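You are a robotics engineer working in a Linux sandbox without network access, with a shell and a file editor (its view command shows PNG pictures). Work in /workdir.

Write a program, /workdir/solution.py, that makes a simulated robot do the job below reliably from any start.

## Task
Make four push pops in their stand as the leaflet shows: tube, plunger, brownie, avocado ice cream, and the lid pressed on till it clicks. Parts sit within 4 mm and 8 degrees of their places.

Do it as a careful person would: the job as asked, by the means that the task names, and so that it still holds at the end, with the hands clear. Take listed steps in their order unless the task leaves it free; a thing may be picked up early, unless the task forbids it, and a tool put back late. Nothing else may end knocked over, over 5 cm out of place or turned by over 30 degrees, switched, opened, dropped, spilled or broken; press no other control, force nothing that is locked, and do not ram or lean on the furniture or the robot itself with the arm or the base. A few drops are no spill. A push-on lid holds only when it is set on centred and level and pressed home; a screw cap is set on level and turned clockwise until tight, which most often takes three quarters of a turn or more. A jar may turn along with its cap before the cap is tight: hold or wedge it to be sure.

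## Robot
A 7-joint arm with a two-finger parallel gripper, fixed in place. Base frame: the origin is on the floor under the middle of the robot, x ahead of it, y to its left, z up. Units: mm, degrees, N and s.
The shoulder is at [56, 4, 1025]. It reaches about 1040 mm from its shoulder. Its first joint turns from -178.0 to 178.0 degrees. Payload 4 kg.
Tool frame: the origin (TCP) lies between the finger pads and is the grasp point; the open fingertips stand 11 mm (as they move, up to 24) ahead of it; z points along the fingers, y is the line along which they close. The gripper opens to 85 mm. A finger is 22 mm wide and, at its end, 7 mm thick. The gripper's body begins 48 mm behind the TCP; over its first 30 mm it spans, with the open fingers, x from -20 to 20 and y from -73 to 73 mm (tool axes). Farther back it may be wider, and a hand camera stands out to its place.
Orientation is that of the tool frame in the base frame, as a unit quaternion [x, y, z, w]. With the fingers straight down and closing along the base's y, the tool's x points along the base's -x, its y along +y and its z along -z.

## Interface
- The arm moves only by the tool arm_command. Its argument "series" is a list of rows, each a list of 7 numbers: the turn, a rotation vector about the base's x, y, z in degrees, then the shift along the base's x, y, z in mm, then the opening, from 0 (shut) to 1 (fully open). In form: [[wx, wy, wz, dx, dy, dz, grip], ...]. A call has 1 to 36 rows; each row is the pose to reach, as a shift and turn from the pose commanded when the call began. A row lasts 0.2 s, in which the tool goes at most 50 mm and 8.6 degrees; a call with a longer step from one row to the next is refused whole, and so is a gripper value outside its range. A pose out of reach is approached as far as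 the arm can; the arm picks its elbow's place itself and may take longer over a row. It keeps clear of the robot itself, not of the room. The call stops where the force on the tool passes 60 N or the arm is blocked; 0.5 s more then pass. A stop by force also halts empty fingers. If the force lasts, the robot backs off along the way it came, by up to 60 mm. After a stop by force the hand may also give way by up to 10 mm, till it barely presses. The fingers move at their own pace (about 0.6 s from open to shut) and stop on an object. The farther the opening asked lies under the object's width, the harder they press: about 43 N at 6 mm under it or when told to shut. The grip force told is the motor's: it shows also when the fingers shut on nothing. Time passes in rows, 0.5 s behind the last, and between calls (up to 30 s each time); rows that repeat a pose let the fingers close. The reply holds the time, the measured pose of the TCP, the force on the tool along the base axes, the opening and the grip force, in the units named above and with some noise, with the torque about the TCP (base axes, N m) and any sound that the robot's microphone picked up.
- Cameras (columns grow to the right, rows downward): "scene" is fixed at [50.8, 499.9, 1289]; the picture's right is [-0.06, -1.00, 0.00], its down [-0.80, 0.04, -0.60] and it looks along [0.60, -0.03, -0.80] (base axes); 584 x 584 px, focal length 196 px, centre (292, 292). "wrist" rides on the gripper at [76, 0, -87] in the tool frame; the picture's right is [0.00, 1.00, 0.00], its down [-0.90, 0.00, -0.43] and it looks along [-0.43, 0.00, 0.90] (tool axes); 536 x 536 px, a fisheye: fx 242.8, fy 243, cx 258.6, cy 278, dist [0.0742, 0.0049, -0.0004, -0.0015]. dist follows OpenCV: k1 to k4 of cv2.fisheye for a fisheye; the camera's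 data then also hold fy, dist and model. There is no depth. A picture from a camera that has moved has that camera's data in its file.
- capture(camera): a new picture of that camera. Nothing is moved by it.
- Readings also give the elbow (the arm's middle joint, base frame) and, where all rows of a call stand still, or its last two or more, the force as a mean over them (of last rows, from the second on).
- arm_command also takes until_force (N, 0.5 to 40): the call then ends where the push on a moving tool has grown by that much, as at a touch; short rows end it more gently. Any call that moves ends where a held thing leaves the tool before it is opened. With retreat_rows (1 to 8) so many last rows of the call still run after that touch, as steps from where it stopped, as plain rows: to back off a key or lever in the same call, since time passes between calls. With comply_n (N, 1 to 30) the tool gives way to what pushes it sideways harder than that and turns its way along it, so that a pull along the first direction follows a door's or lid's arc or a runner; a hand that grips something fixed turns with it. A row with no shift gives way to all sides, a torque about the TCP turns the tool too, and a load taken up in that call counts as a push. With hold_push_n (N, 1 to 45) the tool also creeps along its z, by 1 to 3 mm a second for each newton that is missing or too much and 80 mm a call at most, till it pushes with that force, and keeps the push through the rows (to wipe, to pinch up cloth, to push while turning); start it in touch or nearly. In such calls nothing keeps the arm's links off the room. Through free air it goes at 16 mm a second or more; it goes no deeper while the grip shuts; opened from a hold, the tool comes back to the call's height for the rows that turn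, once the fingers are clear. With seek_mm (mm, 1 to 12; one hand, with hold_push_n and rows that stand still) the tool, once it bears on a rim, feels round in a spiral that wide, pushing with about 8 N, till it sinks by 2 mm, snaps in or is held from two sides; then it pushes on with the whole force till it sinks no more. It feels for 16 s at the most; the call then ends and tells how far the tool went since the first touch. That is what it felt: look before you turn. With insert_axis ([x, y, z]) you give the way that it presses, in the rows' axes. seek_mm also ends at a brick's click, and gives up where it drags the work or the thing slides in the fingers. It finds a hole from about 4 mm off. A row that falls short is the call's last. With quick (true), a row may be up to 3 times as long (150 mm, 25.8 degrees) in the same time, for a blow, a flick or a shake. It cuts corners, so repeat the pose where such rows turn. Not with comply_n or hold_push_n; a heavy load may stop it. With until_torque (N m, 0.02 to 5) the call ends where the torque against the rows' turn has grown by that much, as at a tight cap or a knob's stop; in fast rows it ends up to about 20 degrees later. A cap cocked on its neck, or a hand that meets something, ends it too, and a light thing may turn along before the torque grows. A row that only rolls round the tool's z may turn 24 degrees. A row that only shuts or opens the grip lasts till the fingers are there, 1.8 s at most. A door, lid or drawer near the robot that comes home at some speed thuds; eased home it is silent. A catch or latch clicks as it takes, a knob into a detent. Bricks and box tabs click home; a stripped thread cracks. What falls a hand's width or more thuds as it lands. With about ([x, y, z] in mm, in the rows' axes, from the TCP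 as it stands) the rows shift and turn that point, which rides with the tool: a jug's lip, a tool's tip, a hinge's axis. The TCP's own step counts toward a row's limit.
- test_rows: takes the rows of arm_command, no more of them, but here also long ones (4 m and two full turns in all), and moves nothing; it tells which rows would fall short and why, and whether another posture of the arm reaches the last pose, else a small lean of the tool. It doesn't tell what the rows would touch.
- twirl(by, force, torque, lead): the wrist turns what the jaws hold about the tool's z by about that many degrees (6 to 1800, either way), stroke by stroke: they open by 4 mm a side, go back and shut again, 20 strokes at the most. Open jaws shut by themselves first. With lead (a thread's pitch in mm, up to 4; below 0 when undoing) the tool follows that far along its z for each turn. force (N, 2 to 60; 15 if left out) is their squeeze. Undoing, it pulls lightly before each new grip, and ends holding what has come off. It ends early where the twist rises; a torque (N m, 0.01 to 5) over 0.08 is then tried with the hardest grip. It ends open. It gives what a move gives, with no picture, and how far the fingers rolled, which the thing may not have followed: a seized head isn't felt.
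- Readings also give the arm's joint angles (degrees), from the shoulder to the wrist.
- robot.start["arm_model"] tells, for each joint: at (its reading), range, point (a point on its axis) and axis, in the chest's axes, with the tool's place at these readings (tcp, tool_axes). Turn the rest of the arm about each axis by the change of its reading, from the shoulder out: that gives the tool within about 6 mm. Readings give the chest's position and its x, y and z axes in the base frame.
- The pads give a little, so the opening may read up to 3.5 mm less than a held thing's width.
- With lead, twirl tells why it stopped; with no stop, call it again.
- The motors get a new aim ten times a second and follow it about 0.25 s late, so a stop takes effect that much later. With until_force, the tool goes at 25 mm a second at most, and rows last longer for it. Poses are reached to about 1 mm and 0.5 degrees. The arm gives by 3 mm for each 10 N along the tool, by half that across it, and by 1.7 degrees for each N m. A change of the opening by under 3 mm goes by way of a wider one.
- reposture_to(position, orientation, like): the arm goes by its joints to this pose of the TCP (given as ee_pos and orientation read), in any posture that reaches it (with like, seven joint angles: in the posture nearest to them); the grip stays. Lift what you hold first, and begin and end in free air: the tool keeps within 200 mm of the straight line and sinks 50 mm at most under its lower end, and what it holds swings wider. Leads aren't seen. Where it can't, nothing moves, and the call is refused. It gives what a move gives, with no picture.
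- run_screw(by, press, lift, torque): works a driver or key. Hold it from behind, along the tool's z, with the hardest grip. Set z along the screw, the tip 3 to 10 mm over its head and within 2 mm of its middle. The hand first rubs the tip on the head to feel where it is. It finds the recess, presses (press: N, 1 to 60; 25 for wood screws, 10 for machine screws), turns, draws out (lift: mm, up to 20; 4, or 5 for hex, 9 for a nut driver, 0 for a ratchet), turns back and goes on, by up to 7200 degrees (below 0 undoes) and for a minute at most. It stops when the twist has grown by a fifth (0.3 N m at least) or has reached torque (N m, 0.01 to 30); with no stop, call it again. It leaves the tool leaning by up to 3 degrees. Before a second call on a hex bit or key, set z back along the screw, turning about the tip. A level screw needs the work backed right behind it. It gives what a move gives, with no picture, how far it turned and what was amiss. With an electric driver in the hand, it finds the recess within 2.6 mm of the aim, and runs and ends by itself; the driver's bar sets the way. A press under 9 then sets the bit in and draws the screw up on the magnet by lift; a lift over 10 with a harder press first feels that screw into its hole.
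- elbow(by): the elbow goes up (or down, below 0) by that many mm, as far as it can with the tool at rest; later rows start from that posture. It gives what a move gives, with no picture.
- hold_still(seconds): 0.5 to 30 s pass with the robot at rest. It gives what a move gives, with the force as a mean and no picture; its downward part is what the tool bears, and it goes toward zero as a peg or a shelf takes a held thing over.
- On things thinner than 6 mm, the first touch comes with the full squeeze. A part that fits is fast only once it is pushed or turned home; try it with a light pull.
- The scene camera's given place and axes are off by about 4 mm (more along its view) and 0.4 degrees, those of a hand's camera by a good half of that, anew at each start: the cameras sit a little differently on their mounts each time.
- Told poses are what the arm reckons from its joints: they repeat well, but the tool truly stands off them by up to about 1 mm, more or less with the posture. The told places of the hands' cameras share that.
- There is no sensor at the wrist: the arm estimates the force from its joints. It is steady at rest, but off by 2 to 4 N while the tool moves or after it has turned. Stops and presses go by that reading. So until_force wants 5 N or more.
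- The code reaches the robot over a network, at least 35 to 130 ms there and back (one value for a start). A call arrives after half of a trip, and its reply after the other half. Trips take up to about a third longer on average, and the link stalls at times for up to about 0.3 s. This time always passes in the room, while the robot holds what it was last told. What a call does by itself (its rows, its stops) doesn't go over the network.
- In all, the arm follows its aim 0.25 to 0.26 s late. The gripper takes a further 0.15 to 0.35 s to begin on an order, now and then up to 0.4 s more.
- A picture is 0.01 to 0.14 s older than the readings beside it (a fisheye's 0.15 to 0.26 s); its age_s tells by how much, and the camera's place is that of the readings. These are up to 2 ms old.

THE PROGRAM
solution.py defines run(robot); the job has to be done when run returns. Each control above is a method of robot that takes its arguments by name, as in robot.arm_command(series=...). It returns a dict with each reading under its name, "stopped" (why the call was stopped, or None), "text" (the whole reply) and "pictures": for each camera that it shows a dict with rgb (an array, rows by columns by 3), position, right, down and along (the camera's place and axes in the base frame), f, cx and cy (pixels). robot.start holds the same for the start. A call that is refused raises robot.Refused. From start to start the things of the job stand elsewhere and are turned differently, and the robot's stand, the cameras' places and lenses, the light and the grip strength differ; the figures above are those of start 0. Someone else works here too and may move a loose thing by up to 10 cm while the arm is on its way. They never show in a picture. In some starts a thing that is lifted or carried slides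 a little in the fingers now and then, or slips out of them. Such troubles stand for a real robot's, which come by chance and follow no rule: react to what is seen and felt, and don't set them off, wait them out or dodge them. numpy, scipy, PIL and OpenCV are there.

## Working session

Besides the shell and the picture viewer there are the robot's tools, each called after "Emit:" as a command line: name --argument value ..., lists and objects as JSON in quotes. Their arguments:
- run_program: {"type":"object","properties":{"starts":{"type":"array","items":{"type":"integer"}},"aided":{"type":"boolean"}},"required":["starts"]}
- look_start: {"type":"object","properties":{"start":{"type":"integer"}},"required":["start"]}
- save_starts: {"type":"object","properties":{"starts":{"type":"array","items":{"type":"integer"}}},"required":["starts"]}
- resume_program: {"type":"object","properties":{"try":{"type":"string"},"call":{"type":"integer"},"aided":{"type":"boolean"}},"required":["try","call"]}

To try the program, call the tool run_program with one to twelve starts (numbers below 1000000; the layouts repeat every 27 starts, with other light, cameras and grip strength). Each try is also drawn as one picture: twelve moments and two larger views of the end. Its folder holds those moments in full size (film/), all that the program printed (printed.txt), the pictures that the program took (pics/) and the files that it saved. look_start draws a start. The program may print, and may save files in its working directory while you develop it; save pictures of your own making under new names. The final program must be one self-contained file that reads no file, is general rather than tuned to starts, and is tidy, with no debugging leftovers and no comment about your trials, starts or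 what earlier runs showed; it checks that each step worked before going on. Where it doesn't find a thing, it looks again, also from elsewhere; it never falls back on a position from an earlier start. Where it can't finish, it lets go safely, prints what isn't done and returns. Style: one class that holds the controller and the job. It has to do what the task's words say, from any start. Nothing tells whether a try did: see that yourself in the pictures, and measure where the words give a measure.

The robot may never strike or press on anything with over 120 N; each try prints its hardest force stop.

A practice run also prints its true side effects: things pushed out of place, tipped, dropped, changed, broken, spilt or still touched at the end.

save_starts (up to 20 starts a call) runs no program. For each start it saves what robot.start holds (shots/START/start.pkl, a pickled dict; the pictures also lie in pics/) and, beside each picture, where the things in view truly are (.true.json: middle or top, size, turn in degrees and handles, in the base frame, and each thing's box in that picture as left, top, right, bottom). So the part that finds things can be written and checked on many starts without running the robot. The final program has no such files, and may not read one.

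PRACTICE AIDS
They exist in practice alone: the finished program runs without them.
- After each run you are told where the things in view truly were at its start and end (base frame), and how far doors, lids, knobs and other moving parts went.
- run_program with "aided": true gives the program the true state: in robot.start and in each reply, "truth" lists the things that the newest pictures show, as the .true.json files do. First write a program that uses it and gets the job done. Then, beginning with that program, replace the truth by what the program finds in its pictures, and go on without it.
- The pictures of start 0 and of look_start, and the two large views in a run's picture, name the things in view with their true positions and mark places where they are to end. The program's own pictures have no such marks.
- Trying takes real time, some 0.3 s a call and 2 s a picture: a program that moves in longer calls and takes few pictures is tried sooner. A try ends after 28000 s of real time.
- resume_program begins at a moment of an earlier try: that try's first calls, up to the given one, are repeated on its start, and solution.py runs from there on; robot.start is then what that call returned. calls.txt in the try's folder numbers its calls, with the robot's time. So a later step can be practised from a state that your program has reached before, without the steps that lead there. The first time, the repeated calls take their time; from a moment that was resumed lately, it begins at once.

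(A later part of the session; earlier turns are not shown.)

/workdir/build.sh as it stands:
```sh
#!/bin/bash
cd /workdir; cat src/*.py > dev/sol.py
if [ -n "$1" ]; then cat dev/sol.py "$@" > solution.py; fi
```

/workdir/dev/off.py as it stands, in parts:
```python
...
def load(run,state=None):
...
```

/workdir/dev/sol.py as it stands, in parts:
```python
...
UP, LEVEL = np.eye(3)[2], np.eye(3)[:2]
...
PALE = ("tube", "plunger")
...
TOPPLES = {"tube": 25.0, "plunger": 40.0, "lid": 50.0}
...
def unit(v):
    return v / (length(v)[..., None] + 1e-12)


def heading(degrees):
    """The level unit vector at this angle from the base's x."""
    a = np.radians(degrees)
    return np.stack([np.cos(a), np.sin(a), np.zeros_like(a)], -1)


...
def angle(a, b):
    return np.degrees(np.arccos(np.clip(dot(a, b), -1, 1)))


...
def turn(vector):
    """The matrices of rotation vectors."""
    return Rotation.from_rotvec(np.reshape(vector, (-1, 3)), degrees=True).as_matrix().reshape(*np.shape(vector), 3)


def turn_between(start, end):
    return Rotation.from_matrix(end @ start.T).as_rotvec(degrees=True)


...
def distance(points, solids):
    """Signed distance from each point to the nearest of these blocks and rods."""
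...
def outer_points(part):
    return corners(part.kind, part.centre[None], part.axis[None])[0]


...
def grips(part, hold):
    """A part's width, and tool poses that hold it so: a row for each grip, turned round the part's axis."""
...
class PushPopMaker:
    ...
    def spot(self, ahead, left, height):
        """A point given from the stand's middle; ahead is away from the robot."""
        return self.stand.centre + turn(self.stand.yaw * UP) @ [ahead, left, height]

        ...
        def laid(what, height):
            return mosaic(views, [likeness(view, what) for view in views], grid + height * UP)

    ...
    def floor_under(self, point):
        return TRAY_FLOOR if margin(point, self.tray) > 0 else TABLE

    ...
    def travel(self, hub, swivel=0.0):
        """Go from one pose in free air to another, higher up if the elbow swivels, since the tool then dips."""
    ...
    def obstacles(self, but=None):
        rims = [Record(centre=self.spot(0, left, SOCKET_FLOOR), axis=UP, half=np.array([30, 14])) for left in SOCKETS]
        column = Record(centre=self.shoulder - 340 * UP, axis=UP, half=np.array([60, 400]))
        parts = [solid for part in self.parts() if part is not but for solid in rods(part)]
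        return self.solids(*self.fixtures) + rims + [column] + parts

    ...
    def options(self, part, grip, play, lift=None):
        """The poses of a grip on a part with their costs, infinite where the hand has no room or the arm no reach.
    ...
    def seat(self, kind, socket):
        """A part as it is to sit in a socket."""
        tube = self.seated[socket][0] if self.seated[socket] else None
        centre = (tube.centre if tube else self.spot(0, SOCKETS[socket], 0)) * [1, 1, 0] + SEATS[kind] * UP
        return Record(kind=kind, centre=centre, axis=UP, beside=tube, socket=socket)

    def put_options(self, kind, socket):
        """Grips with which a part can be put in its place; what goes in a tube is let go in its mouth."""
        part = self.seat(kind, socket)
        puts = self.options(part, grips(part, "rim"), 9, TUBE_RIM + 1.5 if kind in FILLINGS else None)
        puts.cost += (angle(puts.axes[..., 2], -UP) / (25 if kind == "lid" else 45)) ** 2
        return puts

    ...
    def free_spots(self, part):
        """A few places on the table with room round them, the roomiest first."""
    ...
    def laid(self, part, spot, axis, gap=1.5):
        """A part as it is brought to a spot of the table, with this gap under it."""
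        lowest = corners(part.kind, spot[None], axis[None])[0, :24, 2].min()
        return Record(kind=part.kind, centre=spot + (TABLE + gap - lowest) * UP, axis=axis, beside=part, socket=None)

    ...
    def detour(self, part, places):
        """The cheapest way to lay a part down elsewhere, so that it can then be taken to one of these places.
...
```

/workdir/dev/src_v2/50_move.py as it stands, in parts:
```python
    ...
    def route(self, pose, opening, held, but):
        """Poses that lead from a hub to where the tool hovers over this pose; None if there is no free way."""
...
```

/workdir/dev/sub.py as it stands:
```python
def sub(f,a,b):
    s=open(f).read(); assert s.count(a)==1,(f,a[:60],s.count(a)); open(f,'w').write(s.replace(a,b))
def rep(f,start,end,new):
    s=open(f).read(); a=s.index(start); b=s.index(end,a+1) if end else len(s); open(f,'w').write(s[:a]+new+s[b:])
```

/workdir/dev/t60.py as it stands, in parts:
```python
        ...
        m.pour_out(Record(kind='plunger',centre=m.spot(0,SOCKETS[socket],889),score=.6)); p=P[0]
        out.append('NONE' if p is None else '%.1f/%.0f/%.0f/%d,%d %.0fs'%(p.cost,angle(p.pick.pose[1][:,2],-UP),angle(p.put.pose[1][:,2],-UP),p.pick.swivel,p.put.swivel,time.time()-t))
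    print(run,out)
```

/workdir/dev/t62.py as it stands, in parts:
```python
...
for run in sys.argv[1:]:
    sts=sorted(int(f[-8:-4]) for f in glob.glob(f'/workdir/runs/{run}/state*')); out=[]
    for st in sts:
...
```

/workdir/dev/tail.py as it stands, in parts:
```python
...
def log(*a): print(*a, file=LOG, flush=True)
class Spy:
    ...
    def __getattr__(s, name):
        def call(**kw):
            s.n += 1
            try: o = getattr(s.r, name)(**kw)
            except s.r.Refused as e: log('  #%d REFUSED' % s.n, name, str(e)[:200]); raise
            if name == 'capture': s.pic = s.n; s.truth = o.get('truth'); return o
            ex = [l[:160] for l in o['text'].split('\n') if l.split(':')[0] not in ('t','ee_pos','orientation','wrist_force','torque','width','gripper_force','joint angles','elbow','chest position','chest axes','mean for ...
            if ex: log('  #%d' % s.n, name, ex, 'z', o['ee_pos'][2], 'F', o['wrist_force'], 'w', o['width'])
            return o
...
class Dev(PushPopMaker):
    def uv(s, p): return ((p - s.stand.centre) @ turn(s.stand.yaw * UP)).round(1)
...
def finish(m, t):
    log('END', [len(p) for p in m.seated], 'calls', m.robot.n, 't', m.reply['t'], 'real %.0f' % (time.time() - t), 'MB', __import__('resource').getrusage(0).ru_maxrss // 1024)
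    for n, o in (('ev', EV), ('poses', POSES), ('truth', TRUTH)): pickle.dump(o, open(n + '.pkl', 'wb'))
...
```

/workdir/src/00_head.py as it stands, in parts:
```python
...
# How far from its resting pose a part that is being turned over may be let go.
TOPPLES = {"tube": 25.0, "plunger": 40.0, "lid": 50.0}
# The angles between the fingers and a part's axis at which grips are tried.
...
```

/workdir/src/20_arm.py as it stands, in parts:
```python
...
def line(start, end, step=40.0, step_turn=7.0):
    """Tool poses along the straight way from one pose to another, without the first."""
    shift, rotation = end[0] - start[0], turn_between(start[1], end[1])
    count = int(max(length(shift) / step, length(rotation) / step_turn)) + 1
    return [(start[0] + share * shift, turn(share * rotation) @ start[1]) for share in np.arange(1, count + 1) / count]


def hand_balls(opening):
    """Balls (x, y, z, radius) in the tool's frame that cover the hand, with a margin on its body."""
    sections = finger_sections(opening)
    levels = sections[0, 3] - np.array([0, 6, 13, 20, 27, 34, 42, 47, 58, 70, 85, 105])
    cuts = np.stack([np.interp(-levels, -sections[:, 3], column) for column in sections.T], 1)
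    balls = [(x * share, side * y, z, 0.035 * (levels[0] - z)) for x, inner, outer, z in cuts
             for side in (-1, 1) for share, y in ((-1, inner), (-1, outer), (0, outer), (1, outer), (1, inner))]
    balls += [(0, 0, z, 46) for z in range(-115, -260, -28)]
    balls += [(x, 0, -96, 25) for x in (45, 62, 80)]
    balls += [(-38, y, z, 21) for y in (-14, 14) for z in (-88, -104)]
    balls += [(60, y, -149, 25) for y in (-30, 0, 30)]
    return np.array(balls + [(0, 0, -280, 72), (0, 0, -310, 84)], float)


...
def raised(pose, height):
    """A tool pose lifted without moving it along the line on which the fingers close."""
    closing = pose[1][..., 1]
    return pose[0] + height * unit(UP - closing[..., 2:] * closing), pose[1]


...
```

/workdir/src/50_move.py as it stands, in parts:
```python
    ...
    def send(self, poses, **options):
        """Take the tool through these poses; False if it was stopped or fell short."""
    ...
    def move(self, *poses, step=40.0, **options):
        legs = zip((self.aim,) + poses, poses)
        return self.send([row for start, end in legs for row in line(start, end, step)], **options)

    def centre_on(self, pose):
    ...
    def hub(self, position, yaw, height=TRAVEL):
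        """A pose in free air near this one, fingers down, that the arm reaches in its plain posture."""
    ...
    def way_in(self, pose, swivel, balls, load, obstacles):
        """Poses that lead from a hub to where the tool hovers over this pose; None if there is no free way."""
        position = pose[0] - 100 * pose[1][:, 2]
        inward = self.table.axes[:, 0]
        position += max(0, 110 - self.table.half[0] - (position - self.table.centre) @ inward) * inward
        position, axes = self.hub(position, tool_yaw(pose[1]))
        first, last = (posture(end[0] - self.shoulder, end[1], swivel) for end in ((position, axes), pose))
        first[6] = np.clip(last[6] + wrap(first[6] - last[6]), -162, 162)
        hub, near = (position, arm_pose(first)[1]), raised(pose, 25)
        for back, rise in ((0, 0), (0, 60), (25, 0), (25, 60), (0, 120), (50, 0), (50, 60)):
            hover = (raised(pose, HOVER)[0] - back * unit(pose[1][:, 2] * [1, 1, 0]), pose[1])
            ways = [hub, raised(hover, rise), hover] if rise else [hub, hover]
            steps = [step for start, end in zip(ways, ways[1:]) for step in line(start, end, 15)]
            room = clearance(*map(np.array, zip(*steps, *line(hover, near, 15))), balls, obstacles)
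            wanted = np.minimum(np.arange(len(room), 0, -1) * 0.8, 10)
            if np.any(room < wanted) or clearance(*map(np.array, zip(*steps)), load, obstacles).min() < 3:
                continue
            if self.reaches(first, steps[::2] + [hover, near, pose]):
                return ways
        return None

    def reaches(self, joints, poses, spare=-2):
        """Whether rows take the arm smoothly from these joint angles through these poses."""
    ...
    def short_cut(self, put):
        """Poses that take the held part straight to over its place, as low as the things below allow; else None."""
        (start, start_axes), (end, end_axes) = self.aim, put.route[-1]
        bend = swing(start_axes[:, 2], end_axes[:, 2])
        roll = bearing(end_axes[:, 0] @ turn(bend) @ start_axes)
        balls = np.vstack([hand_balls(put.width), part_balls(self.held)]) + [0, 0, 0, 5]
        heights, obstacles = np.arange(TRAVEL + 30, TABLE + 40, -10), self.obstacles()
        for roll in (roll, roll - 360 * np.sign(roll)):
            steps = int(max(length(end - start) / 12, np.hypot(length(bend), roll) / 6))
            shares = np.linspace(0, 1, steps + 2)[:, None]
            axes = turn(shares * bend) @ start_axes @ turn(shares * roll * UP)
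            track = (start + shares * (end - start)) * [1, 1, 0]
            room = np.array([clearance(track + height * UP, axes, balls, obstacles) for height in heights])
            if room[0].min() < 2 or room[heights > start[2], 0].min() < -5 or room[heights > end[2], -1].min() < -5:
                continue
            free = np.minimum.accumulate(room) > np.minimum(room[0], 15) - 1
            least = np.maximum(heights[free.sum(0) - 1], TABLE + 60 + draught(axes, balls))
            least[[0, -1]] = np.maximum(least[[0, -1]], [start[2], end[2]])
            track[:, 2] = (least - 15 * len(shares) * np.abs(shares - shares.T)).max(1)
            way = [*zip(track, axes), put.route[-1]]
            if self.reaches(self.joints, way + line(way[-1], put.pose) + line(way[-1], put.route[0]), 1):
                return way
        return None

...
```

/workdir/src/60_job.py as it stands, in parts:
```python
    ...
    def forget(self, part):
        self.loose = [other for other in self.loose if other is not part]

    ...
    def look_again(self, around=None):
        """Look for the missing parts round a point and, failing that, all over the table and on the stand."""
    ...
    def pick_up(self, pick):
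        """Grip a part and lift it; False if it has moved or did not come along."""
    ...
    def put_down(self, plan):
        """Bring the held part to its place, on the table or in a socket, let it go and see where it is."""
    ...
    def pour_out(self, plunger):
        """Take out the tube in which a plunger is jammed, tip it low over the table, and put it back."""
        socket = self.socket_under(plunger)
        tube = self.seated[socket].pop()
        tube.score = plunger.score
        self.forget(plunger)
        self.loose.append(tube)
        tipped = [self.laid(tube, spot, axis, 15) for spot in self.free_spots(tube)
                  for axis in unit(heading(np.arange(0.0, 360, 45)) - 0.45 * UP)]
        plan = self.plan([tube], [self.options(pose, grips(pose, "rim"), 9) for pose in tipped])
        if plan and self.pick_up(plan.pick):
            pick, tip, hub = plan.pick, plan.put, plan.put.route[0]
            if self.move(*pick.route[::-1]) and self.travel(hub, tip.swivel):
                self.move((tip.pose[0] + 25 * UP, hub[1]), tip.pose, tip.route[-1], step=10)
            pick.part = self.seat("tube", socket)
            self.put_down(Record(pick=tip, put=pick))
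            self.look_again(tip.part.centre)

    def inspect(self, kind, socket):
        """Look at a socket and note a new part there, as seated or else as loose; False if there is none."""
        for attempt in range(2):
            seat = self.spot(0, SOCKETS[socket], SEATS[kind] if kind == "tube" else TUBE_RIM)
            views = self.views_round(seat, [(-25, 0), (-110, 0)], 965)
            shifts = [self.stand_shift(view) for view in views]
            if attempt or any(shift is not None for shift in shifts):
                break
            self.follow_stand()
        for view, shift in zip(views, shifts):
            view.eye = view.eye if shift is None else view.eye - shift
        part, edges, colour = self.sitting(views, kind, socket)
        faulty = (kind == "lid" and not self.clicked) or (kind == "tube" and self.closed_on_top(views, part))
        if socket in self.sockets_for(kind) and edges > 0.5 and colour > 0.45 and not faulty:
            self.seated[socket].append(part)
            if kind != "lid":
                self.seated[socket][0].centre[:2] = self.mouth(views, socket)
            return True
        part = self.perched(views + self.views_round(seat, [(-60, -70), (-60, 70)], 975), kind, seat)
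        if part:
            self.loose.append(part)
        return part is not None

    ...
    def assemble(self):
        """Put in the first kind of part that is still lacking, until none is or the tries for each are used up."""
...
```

```bash
cd /workdir && export OMP_NUM_THREADS=1 && cat > /tmp/e.py <<'E'
import sys; sys.path.insert(0,'dev')
from sub import *
sub('src/20_arm.py','''def hand_balls(opening):''','''def path(poses, step=40.0):
    """Tool poses along straight lines from the first of these poses through the others."""
    return [pose for start, end in zip(poses, poses[1:]) for pose in line(start, end, step)]


def hand_balls(opening):''')
sub('src/50_move.py','''        legs = zip((self.aim,) + poses, poses)
        return self.send([row for start, end in legs for row in line(start, end, step)], **options)
''','''        return self.send(path([self.aim, *poses], step), **options)
''')
sub('src/50_move.py','''steps = [step for start, end in zip(ways, ways[1:]) for step in line(start, end, 15)]''','''steps = path(ways, 15)''')
sub('src/50_move.py','''way + line(way[-1], put.pose) + line(way[-1], put.route[0]), 1)''','''way + line(way[-1], put.pose) + line(way[-1], put.route[0]), 1)''')
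sub('src/60_job.py','''                self.move((tip.pose[0] + 25 * UP, hub[1]), tip.pose, tip.route[-1], step=10)
''','''                ease = turn(25 * unit(turn_between(tip.pose[1], hub[1])))
                level = [(position, ease @ axes) for position, axes in [*tip.route[1:], raised(tip.pose, 15)]]
                way = level if self.reaches(self.joints, path([hub, *level, tip.pose])) else tip.route[1:]
                self.move(*way, tip.pose, tip.route[-1], step=10)
''')
sub('dev/tail.py',"and 'joints allow' not in l]","and 'joints allow' not in l and 'hardest press' not in l]")
E
cat dev/sub.py; python /tmp/e.py; cat > dev/exp7.py <<'E'

class Exp(Dev):
    def sockets_for(s, k): return super().sockets_for(k) if k in PALE else []
def run(robot):
    m = Exp(Spy(robot)); t = time.time()
    try:
        vars(m).update(pickle.load(open('/workdir/runs/024_start52/state0314.pkl', 'rb')))
        m.assemble()
    except Exception: log(traceback.format_exc()); print('CRASH')
    finish(m, t)
E
./build.sh dev/tail.py dev/exp7.py; awk 'length>120' src/*.py
```

```text
def sub(f,a,b):
    s=open(f).read(); assert s.count(a)==1,(f,a[:60],s.count(a)); open(f,'w').write(s.replace(a,b))
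def rep(f,start,end,new):
    s=open(f).read(); a=s.index(start); b=s.index(end,a+1) if end else len(s); open(f,'w').write(s[:a]+new+s[b:])
```

Emit:
resume_program --try "runs/024_start52" --call 314 --aided true

```text
start 52: the program ran to its end; ended at 1950 s after 1045 calls; force stops 0; side effects: none; picture: runs/028_start52/film.png
truly, at the start (base frame, mm): push pop stand middle [467.0, 152.0, 786.0], turned -91.0 degrees; push pop tube middle [302.0, 371.0, 777.0], turned 160.0 degrees; plunger middle [293.0, 17.0, 753.0], turned -122.0 degrees; brownie round middle [257.0, -78.0, 751.0], turned -139.0 degrees; avocado ice cream round middle [317.0, -161.0, 759.0], turned -176.0 degrees; push pop tube middle [399.0, 367.0, 777.0], turned -102.0 degrees; plunger middle [363.0, 203.0, 780.0], turned -88.0 degrees; brownie round middle [306.0, -245.0, 751.0], turned 105.0 degrees; avocado ice cream round middle [549.0, -81.0, 759.0], turned 9.0 degrees; push pop tube middle [577.0, 307.0, 777.0], turned -80.0 degrees; plunger middle [574.0, 142.0, 753.0], turned 80.0 degrees; brownie round middle [586.0, 19.0, 751.0], turned 126.0 degrees; avocado ice cream round middle [735.0, -143.0, 755.0], turned 124.0 degrees; push pop tube middle [588.0, 379.0, 777.0], turned -97.0 degrees; plunger middle [240.0, 184.0, 747.0], turned 122.0 degrees; brownie round middle [465.0, -163.0, 755.0], turned -17.0 degrees
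truly, at the end (base frame, mm): push pop stand middle [467.0, 152.0, 786.0], turned -91.0 degrees; push pop tube middle [466.0, 38.0, 855.0], turned 160.0 degrees; plunger middle [467.0, 114.0, 797.0], turned -161.0 degrees; brownie round middle [257.0, -78.0, 751.0], turned -139.0 degrees; avocado ice cream round middle [317.0, -161.0, 759.0], turned -176.0 degrees; push pop tube middle [468.0, 190.0, 855.0], turned -102.0 degrees; plunger middle [468.0, 190.0, 797.0], turned -100.0 degrees; brownie round middle [306.0, -245.0, 751.0], turned 105.0 degrees; avocado ice cream round middle [549.0, -81.0, 759.0], turned 9.0 degrees; push pop tube middle [469.0, 266.0, 855.0], turned -83.0 degrees; plunger middle [587.0, 148.0, 776.0], turned 158.0 degrees; brownie round middle [586.0, 19.0, 751.0], turned 126.0 degrees; avocado ice cream round middle [735.0, -143.0, 755.0], turned 124.0 degrees; push pop tube middle [467.0, 114.0, 855.0], turned -121.0 degrees; plunger middle [469.0, 266.0, 797.0], turned 99.0 degrees; brownie round middle [465.0, -163.0, 755.0], turned -17.0 degrees
```

```bash
cd /workdir; grep -vE "shift|centre|held #" runs/028_start52/log.txt | cut -c1-170 | head -90
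```

```text
  NOTE pour #0
  grip #12 w 49.2 [0.2 0.  0.6]
  pick #13 True corr [0. 0. 0.] w 49.2
  #16 arm_command ['stopped in row 27: the held thing left the tool; the commanded pose is now the measured one'] z 791.5 F [-0.6, 0.3, 0.5] w 36.9
  carry #19 HUB 0.2s
  bring #19 FAILED w 38.0
STOCK #34 4 missing [0, 0, 0, 0, 0] min score 0.49
    found plunger [158.3  88.5 744.2] tilt 180 sc 0.60 p[ -0.7  -0.8 776. ]/180
    found tube [109.1  89.2 770.3] tilt 81 sc 0.49 t[ -0.5  -1.  770. ]/80
STOCK #46 4 missing [0, 0, 0, 0, 0] min score 1
  NOTE poured #46 141s
PLAN #46 tube [109.1  89.2 770.3] -> [120.  190.  778.5] cost 0.6 lean 55.0 w 50+14 tilt 26 7s
  grip #58 w 49.6 [-0.2  0.   0.4]
  pick #59 True corr [-0.1 -0.3 -0.1] w 49.6
  carry #60 low 18 top 27 dj 0.0 j3 38.7 0.1s
  lower #69 True [ 0.2 -0.2  0.3] [0.0, 1.3, 1.2]
STOCK #87 4 missing [0, 0, 0, 0, 0] min score 0.72
    found tube [120.9 189.8 777. ] tilt 0 sc 0.72 t[ -0.2  -0.5 777. ]/0
PLAN #87 tube [120.9 189.8 777. ] -> 1 cost 0.1 lean -0.0 w 50+14 tilt 0 1s
  grip #99 w 49.2 [ 0.3  0.  -0.3]
  pick #100 True corr [-0.4 -0.4  0.2] w 49.2
  carry #101 low 25 top 30 dj 1.0 j3 -1.4 0.2s
  lower #110 True [ 0.4 -0.2  1.3] [-0.5, 0.4, 2.9]
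  sit #120 tube [0.1 0.1] e 0.64 c 0.74
  sit #0 mouth [0.3 0.2] e 0 c 0
  seat #120 tube 1 ok t[ -0.2  -0.8 855. ]/0
PLAN #120 plunger [-198.9 -121.4  761.5] -> [120.  190.  763.1] cost 1.5 lean -90.0 w 7+14 tilt 16 5s
  grip #132 w 7.2 [-0.2  0.   0.7]
  pick #133 True corr [-0.2 -0.8 -0. ] w 7.2
  carry #135 low 38 top 106 dj 1.0 j3 9.0 0.2s
  lower #145 True [-0.   0.2  0.1] [-1.8, -0.6, 1.2]
STOCK #163 4 missing [0, 0, 0, 0, 0] min score 0.64
    found plunger [118.  187.  761.5] tilt 73 sc 0.64 p[ 15.9 -26.5 752. ]/74
PLAN #163 plunger [118.  187.  761.5] -> 1 cost 1.3 lean -20.0 w 43+14 tilt 53 1s
  grip #175 w 41.6 [-0.3  0.   0.2]
  pick #176 True corr [-1.3  0.2 -0.1] w 41.6
  carry #177 low 28 top 12 dj 1.0 j3 2.9 0.2s
  lower #191 True [ 0.1 -0.1 -0.5] [-1.1, -1.2, 0.0]
  sit #201 plunger [0.2 0.1] e 0.75 c 1.07
  sit #0 mouth [0.3 0.1] e 0 c 0
  seat #201 plunger 1 ok p[ -0.2  -0.8 797. ]/0 t[ -0.2  -0.8 855. ]/0
PLAN #201 plunger [158.3  88.5 744.2] -> [120.  100.  762.7] cost 1.5 lean -145.0 w 7+14 tilt 35 6s
  grip #213 w 7.2 [-0.8  0.   0.4]
  pick #214 True corr [-1.3 -0.2 -0. ] w 7.2
  carry #215 low 13 top 0 dj 0.0 j3 13.3 0.1s
  lower #230 True [ 0.1  0.5 -0.3] [-0.3, -0.1, 1.5]
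STOCK #246 4 missing [0, 0, 0, 0, 0] min score 0.69
    found plunger [123.   71.7 744.1] tilt 180 sc 0.69 p[ -1.3  -1.4 776. ]/180
PLAN #246 plunger [123.   71.7 744.1] -> [120.  100.  762.7] cost 1.5 lean -145.0 w 7+14 tilt 35 7s
  grip #258 w 7.2 [-0.6  0.   0.3]
  pick #259 True corr [-0.8 -0.  -0. ] w 7.2
  carry #260 low 13 top 0 dj 1.0 j3 14.7 0.1s
  lower #268 True [0.2 0.  0.5] [0.2, 0.6, 0.9]
STOCK #284 4 missing [0, 0, 0, 0, 0] min score 0.7
    found plunger [123.4  73.8 744.1] tilt 180 sc 0.70 p[ -0.7  -1.4 776. ]/180
PLAN #284 plunger [123.4  73.8 744.1] -> [120.  100.  762.7] cost 1.5 lean -145.0 w 7+14 tilt 35 7s
  grip #296 w 6.8 [-0.6  0.  -0.2]
  pick #297 True corr [-0.6  0.6 -0. ] w 6.8
  carry #298 low 13 top 0 dj 1.0 j3 14.9 0.1s
  lower #308 True [ 0.6 -0.1  0. ] [0.1, 0.5, 1.5]
STOCK #324 4 missing [0, 0, 0, 0, 0] min score 0.69
    found plunger [118.9  67.8 744.1] tilt 180 sc 0.69 p[ -1.2  -1.5 776. ]/180
PLAN #324 plunger [118.9  67.8 744.1] -> [120.  100.  762.7] cost 1.5 lean -145.0 w 7+14 tilt 35 6s
  grip #336 w 7.2 [-0.7  0.   0.1]
  pick #337 True corr [-0.8 -0.3 -0. ] w 7.2
  carry #338 low 13 top 0 dj 1.0 j3 14.0 0.1s
  lower #353 True [0.5 3.6 0.7] [-0.3, -1.4, 1.6]
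STOCK #369 4 missing [0, 0, 0, 0, 0] min score 0.7
    found plunger [119.3  71.1 744.2] tilt 180 sc 0.70 p[ -0.5  -1.8 776. ]/180
PLAN #369 plunger [119.3  71.1 744.2] -> [120.  100.  762.7] cost 1.5 lean -145.0 w 7+14 tilt 35 7s
  grip #381 w 6.8 [0.1 0.  0.3]
  pick #382 True corr [-0.7  0.1 -0. ] w 6.8
  carry #383 low 14 top 0 dj 1.0 j3 13.4 0.1s
  lower #392 True [ 0.4  0.3 -0. ] [1.9, 0.1, -1.2]
STOCK #408 4 missing [0, 0, 0, 0, 0] min score 0.7
    found plunger [121.8  70.8 744.1] tilt 180 sc 0.70 p[ -1.1  -1.5 776. ]/180
PLAN #408 plunger [121.8  70.8 744.1] -> [120.  100.  762.7] cost 1.5 lean -145.0 w 7+14 tilt 35 6s
  grip #420 w 7.2 [-0.  0. -0.]
  pick #421 True corr [-0.5  0.1  0. ] w 7.2
  carry #422 low 13 top 0 dj 0.0 j3 14.1 0.1s
  lower #428 FAILED [ 0.2  0.  20.3] [1.0, 0.9, 1.4]
  #433 arm_command ["stopped in row 7: the force on the tool changed by as much as was asked; the commanded pose now lies on the row's line, as far along as the tool got"
STOCK #449 4 missing [0, 0, 0, 0, 0] min score 0.69
    found plunger [120.8  13.6 744.2] tilt 180 sc 0.69 p[ -0.5  -1.3 776. ]/180
PLAN #449 plunger [120.8  13.6 744.2] -> [120.   30.  762.7] cost 1.5 lean -145.0 w 7+14 tilt 35 7s
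  grip #461 w 7.2 [0.1 0.  0.3]
  pick #462 True corr [-0.2  0.3 -0. ] w 7.2
  carry #463 low 13 top 0 dj 1.0 j3 15.3 0.1s
  lower #471 True [-0.  -0.3  0.3] [1.3, 0.5, -1.3]
STOCK #487 4 missing [0, 0, 0, 0, 0] min score 0.7
```

```bash
cd /workdir && export OMP_NUM_THREADS=1 && cat > /tmp/e.py <<'E'
import sys; sys.path.insert(0,'dev')
from sub import *
rep('src/60_job.py','''        tipped = [self.laid(tube''','''    def inspect(''','''        tipped = [self.laid(tube, spot, axis, 15) for spot in self.free_spots(tube)
                  for axis in unit(heading(self.stand.yaw + np.arange(-10.0, 191, 40)) - 0.45 * UP)]
        plan = self.plan([tube], [self.options(pose, grips(pose, "rim"), 9) for pose in tipped])
        if plan and self.pick_up(plan.pick):
            pick, put = plan.pick, plan.put
            if self.move(*pick.route[::-1]) and self.travel(put.route[0], put.swivel):
                self.tip(put)
            pick.part = self.seat("tube", socket)
            self.put_down(Record(pick=put, put=pick))
            self.look_again(put.part.centre)

    def tip(self, put):
        """Tip the held tube along a planned route, keeping it level until it is low if the arm allows that."""
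        back = turn(25 * unit(turn_between(put.pose[1], self.aim[1])))
        low = [(position, back @ axes) for position, axes in [*put.route[1:], raised(put.pose, 15)]] + [put.pose]
        way = low if self.reaches(self.joints, path([self.aim, *low])) else put.route[1:]
        self.move(*way, put.route[-1], step=10)

''')
E
python /tmp/e.py; ./build.sh; cat > dev/t63.py <<'E'
from off import *
rng=np.random.default_rng(1)
for run in sys.argv[1:]:
    sts=sorted(int(f[-8:-4]) for f in glob.glob(f'/workdir/runs/{run}/state*')); out=[]
    for st in sts:
        m,view,nos=load(run,st)
        if all(m.seated): break
    while len(out)<2:
        c=m.spot(rng.uniform(-220,200),rng.uniform(-330,330),0); c[2]=m.floor_under(c)+4
        p=Record(kind='plunger',centre=c,axis=-UP,score=.7)
        if distance(outer_points(p)+3*UP,m.obstacles()).min()<2: continue
        m.loose.append(p); places=[m.put_options('plunger',s) for s in (1,)]; r=[]
        for t in (20.,28.,40.):
            sol.TOPPLES['plunger']=t; d=m.detour(p,places); r.append('NONE' if not d else '%.1f/%.0f/%.0f'%(d.cost,angle(d.pick.pose[1][:,2],-UP),angle(d.put.pose[1][:,2],-UP)))
        m.forget(p); out.append(str(m.uv(c))+' '.join(r))
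    print(run,out,flush=True)
E
cd dev; R=($(cd ../runs; ls -d 024_*)); (python t63.py ${R[@]:0:5} & python t63.py ${R[@]:5:5}; wait); grep -h "found plunger.*tilt 180" ../runs/01*/log.txt ../runs/02[0-6]*/log.txt | wc -l
```

```text
024_start43 ['[-89. -51. 744.]2.4/30/55 2.1/25/52 1.9/25/40', '[128. -60. 744.]2.0/50/36 1.8/50/27 1.6/35/30']
024_start38 ['[-89. -51. 744.]3.3/45/41 2.9/45/32 2.1/15/50', '[128. -60. 744.]1.9/55/30 1.7/45/32 1.6/35/30']
024_start44 ['[ 96.  25. 744.]2.2/45/41 2.0/40/38 1.7/35/31', '[-82. 190. 744.]2.0/45/41 1.8/50/28 1.6/45/20']
024_start39 ['[ 96.  25. 744.]1.9/55/30 1.7/40/37 1.6/35/30', '[-82. 190. 744.]1.8/55/30 1.7/40/37 1.5/35/30']
024_start40 ['[-135. -157.  744.]1.9/30/55 1.8/30/47 1.6/30/35', '[  95. -145.  744.]1.8/50/35 1.7/40/37 1.6/35/30']
024_start45 ['[  95. -145.  744.]3.1/50/35 2.5/50/28 2.1/50/15', '[ 37. 275. 744.]2.4/60/26 2.2/55/22 1.9/55/12']
024_start41 ['[184. 148. 744.]1.8/45/40 1.7/40/37 1.5/35/30', '[  -3. -254.  748.]1.8/45/40 1.7/45/32 1.6/35/30']
024_start46 ['[ -27. -289.  748.]1.9/55/30 1.8/40/37 1.7/35/30', '[ 49. 233. 744.]1.9/55/30 1.7/40/37 1.6/35/30']
024_start42 ['[ -27. -289.  748.]2.2/60/26 2.0/45/33 1.7/40/25', '[ 49. 233. 744.]1.9/55/31 1.7/50/27 1.6/40/25']
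024_start52 ['[-158.  211.  744.]1.8/50/35 1.7/40/37 1.6/35/30', '[ 67. 189. 744.]1.8/50/35 1.7/40/37 1.5/35/30']
7
```

```bash
cd /workdir && grep -c "found plunger.*tilt 180" runs/01*/log.txt runs/02[0-6]*/log.txt | grep -v ':0'; sed -i 's/"plunger": 40.0, "lid": 50.0/"plunger": 20.0, "lid": 50.0/' src/00_head.py && grep TOPPLES src/00_head.py && ./build.sh dev/tail.py dev/exp7.py
```

```text
runs/020_start30/log.txt:1
runs/020_start31/log.txt:4
runs/020_start5/log.txt:1
runs/026_start52/log.txt:1
TOPPLES = {"tube": 25.0, "plunger": 20.0, "lid": 50.0}
```

Emit:
resume_program --try "runs/024_start52" --call 314 --aided true

```text
start 52: the program ran to its end; ended at 704 s after 195 calls; force stops 0; side effects: none; picture: runs/029_start52/film.png
truly, at the start (base frame, mm): push pop stand middle [467.0, 152.0, 786.0], turned -91.0 degrees; push pop tube middle [302.0, 371.0, 777.0], turned 160.0 degrees; plunger middle [293.0, 17.0, 753.0], turned -122.0 degrees; brownie round middle [257.0, -78.0, 751.0], turned -139.0 degrees; avocado ice cream round middle [317.0, -161.0, 759.0], turned -176.0 degrees; push pop tube middle [399.0, 367.0, 777.0], turned -102.0 degrees; plunger middle [363.0, 203.0, 780.0], turned -88.0 degrees; brownie round middle [306.0, -245.0, 751.0], turned 105.0 degrees; avocado ice cream round middle [549.0, -81.0, 759.0], turned 9.0 degrees; push pop tube middle [577.0, 307.0, 777.0], turned -80.0 degrees; plunger middle [574.0, 142.0, 753.0], turned 80.0 degrees; brownie round middle [586.0, 19.0, 751.0], turned 126.0 degrees; avocado ice cream round middle [735.0, -143.0, 755.0], turned 124.0 degrees; push pop tube middle [588.0, 379.0, 777.0], turned -97.0 degrees; plunger middle [240.0, 184.0, 747.0],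 turned 122.0 degrees; brownie round middle [465.0, -163.0, 755.0], turned -17.0 degrees
truly, at the end (base frame, mm): push pop stand middle [467.0, 152.0, 786.0], turned -91.0 degrees; push pop tube middle [466.0, 38.0, 855.0], turned 160.0 degrees; plunger middle [467.0, 114.0, 797.0], turned 14.0 degrees; brownie round middle [257.0, -78.0, 751.0], turned -139.0 degrees; avocado ice cream round middle [317.0, -161.0, 759.0], turned -176.0 degrees; push pop tube middle [468.0, 190.0, 855.0], turned -102.0 degrees; plunger middle [468.0, 190.0, 797.0], turned -100.0 degrees; brownie round middle [306.0, -245.0, 751.0], turned 105.0 degrees; avocado ice cream round middle [549.0, -81.0, 759.0], turned 9.0 degrees; push pop tube middle [469.0, 266.0, 855.0], turned -83.0 degrees; plunger middle [467.0, 38.0, 797.0], turned 84.0 degrees; brownie round middle [586.0, 19.0, 751.0], turned 126.0 degrees; avocado ice cream round middle [735.0, -143.0, 755.0], turned 124.0 degrees; push pop tube middle [467.0, 114.0, 855.0], turned -92.0 degrees; plunger middle [469.0, 266.0, 797.0], turned 99.0 degrees; brownie round middle [465.0, -163.0, 755.0], turned -17.0 degrees
```

```bash
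cd /workdir; grep -vE "shift|centre|held #|sit #|grip #|True" runs/029_start52/log.txt | cut -c1-170 | head -50
```

```text
  NOTE pour #0
  carry #17 low 27 top 29 dj 0.0 j3 -17.9 0.1s
  seat #36 tube 1 ok t[ -0.2  -1.8 855. ]/0
STOCK #48 4 missing [0, 0, 0, 0, 0] min score 0.69
    found plunger [ 51.2 221.4 744.1] tilt 180 sc 0.69 p[  0.2  -0.8 776. ]/180
  NOTE poured #48 72s
PLAN #48 plunger [-198.9 -121.4  761.5] -> [120.   30.  763.2] cost 1.5 lean -90.0 w 7+14 tilt 16 4s
  carry #62 low 32 top 106 dj 0.0 j3 -18.7 0.1s
STOCK #89 4 missing [0, 0, 0, 0, 0] min score 0.58
    found plunger [116.9  30.4 761.8] tilt 75 sc 0.58 p[ -0.1  29.8 752. ]/74
PLAN #89 plunger [116.9  30.4 761.8] -> 1 cost 1.4 lean -20.0 w 43+14 tilt 55 1s
  carry #103 low 19 top 12 dj 2.0 j3 -1.8 0.1s
  seat #125 plunger 1 ok p[ -0.2  -0.8 797. ]/0 t[ -0.2  -0.8 855. ]/0
PLAN #125 plunger [ 51.2 221.4 744.1] -> [120.  190.  763.1] cost 1.8 lean 130.0 w 7+14 tilt 50 7s
  carry #139 low 19 top 20 dj 1.0 j3 -28.5 0.1s
STOCK #163 4 missing [0, 0, 0, 0, 0] min score 0.63
    found plunger [126.9 182.6 761.5] tilt 72 sc 0.63 p[ 15.1 -27.1 753. ]/74
PLAN #163 plunger [126.9 182.6 761.5] -> 0 cost 1.3 lean -20.0 w 43+14 tilt 52 0s
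  carry #177 low 33 top 12 dj 1.0 j3 5.1 0.2s
  seat #195 plunger 0 ok t[ -0.5  -0.8 855. ]/0 p[  0.5  -0.8 797. ]/0
END [2, 2, 2, 2] calls 195 t 703.7 real 279 MB 219
```

```bash
cd /workdir && cp -r src dev/src_v5 && ./build.sh dev/tail.py && awk 'length>120' src/*.py
```

```text
(no output)
```

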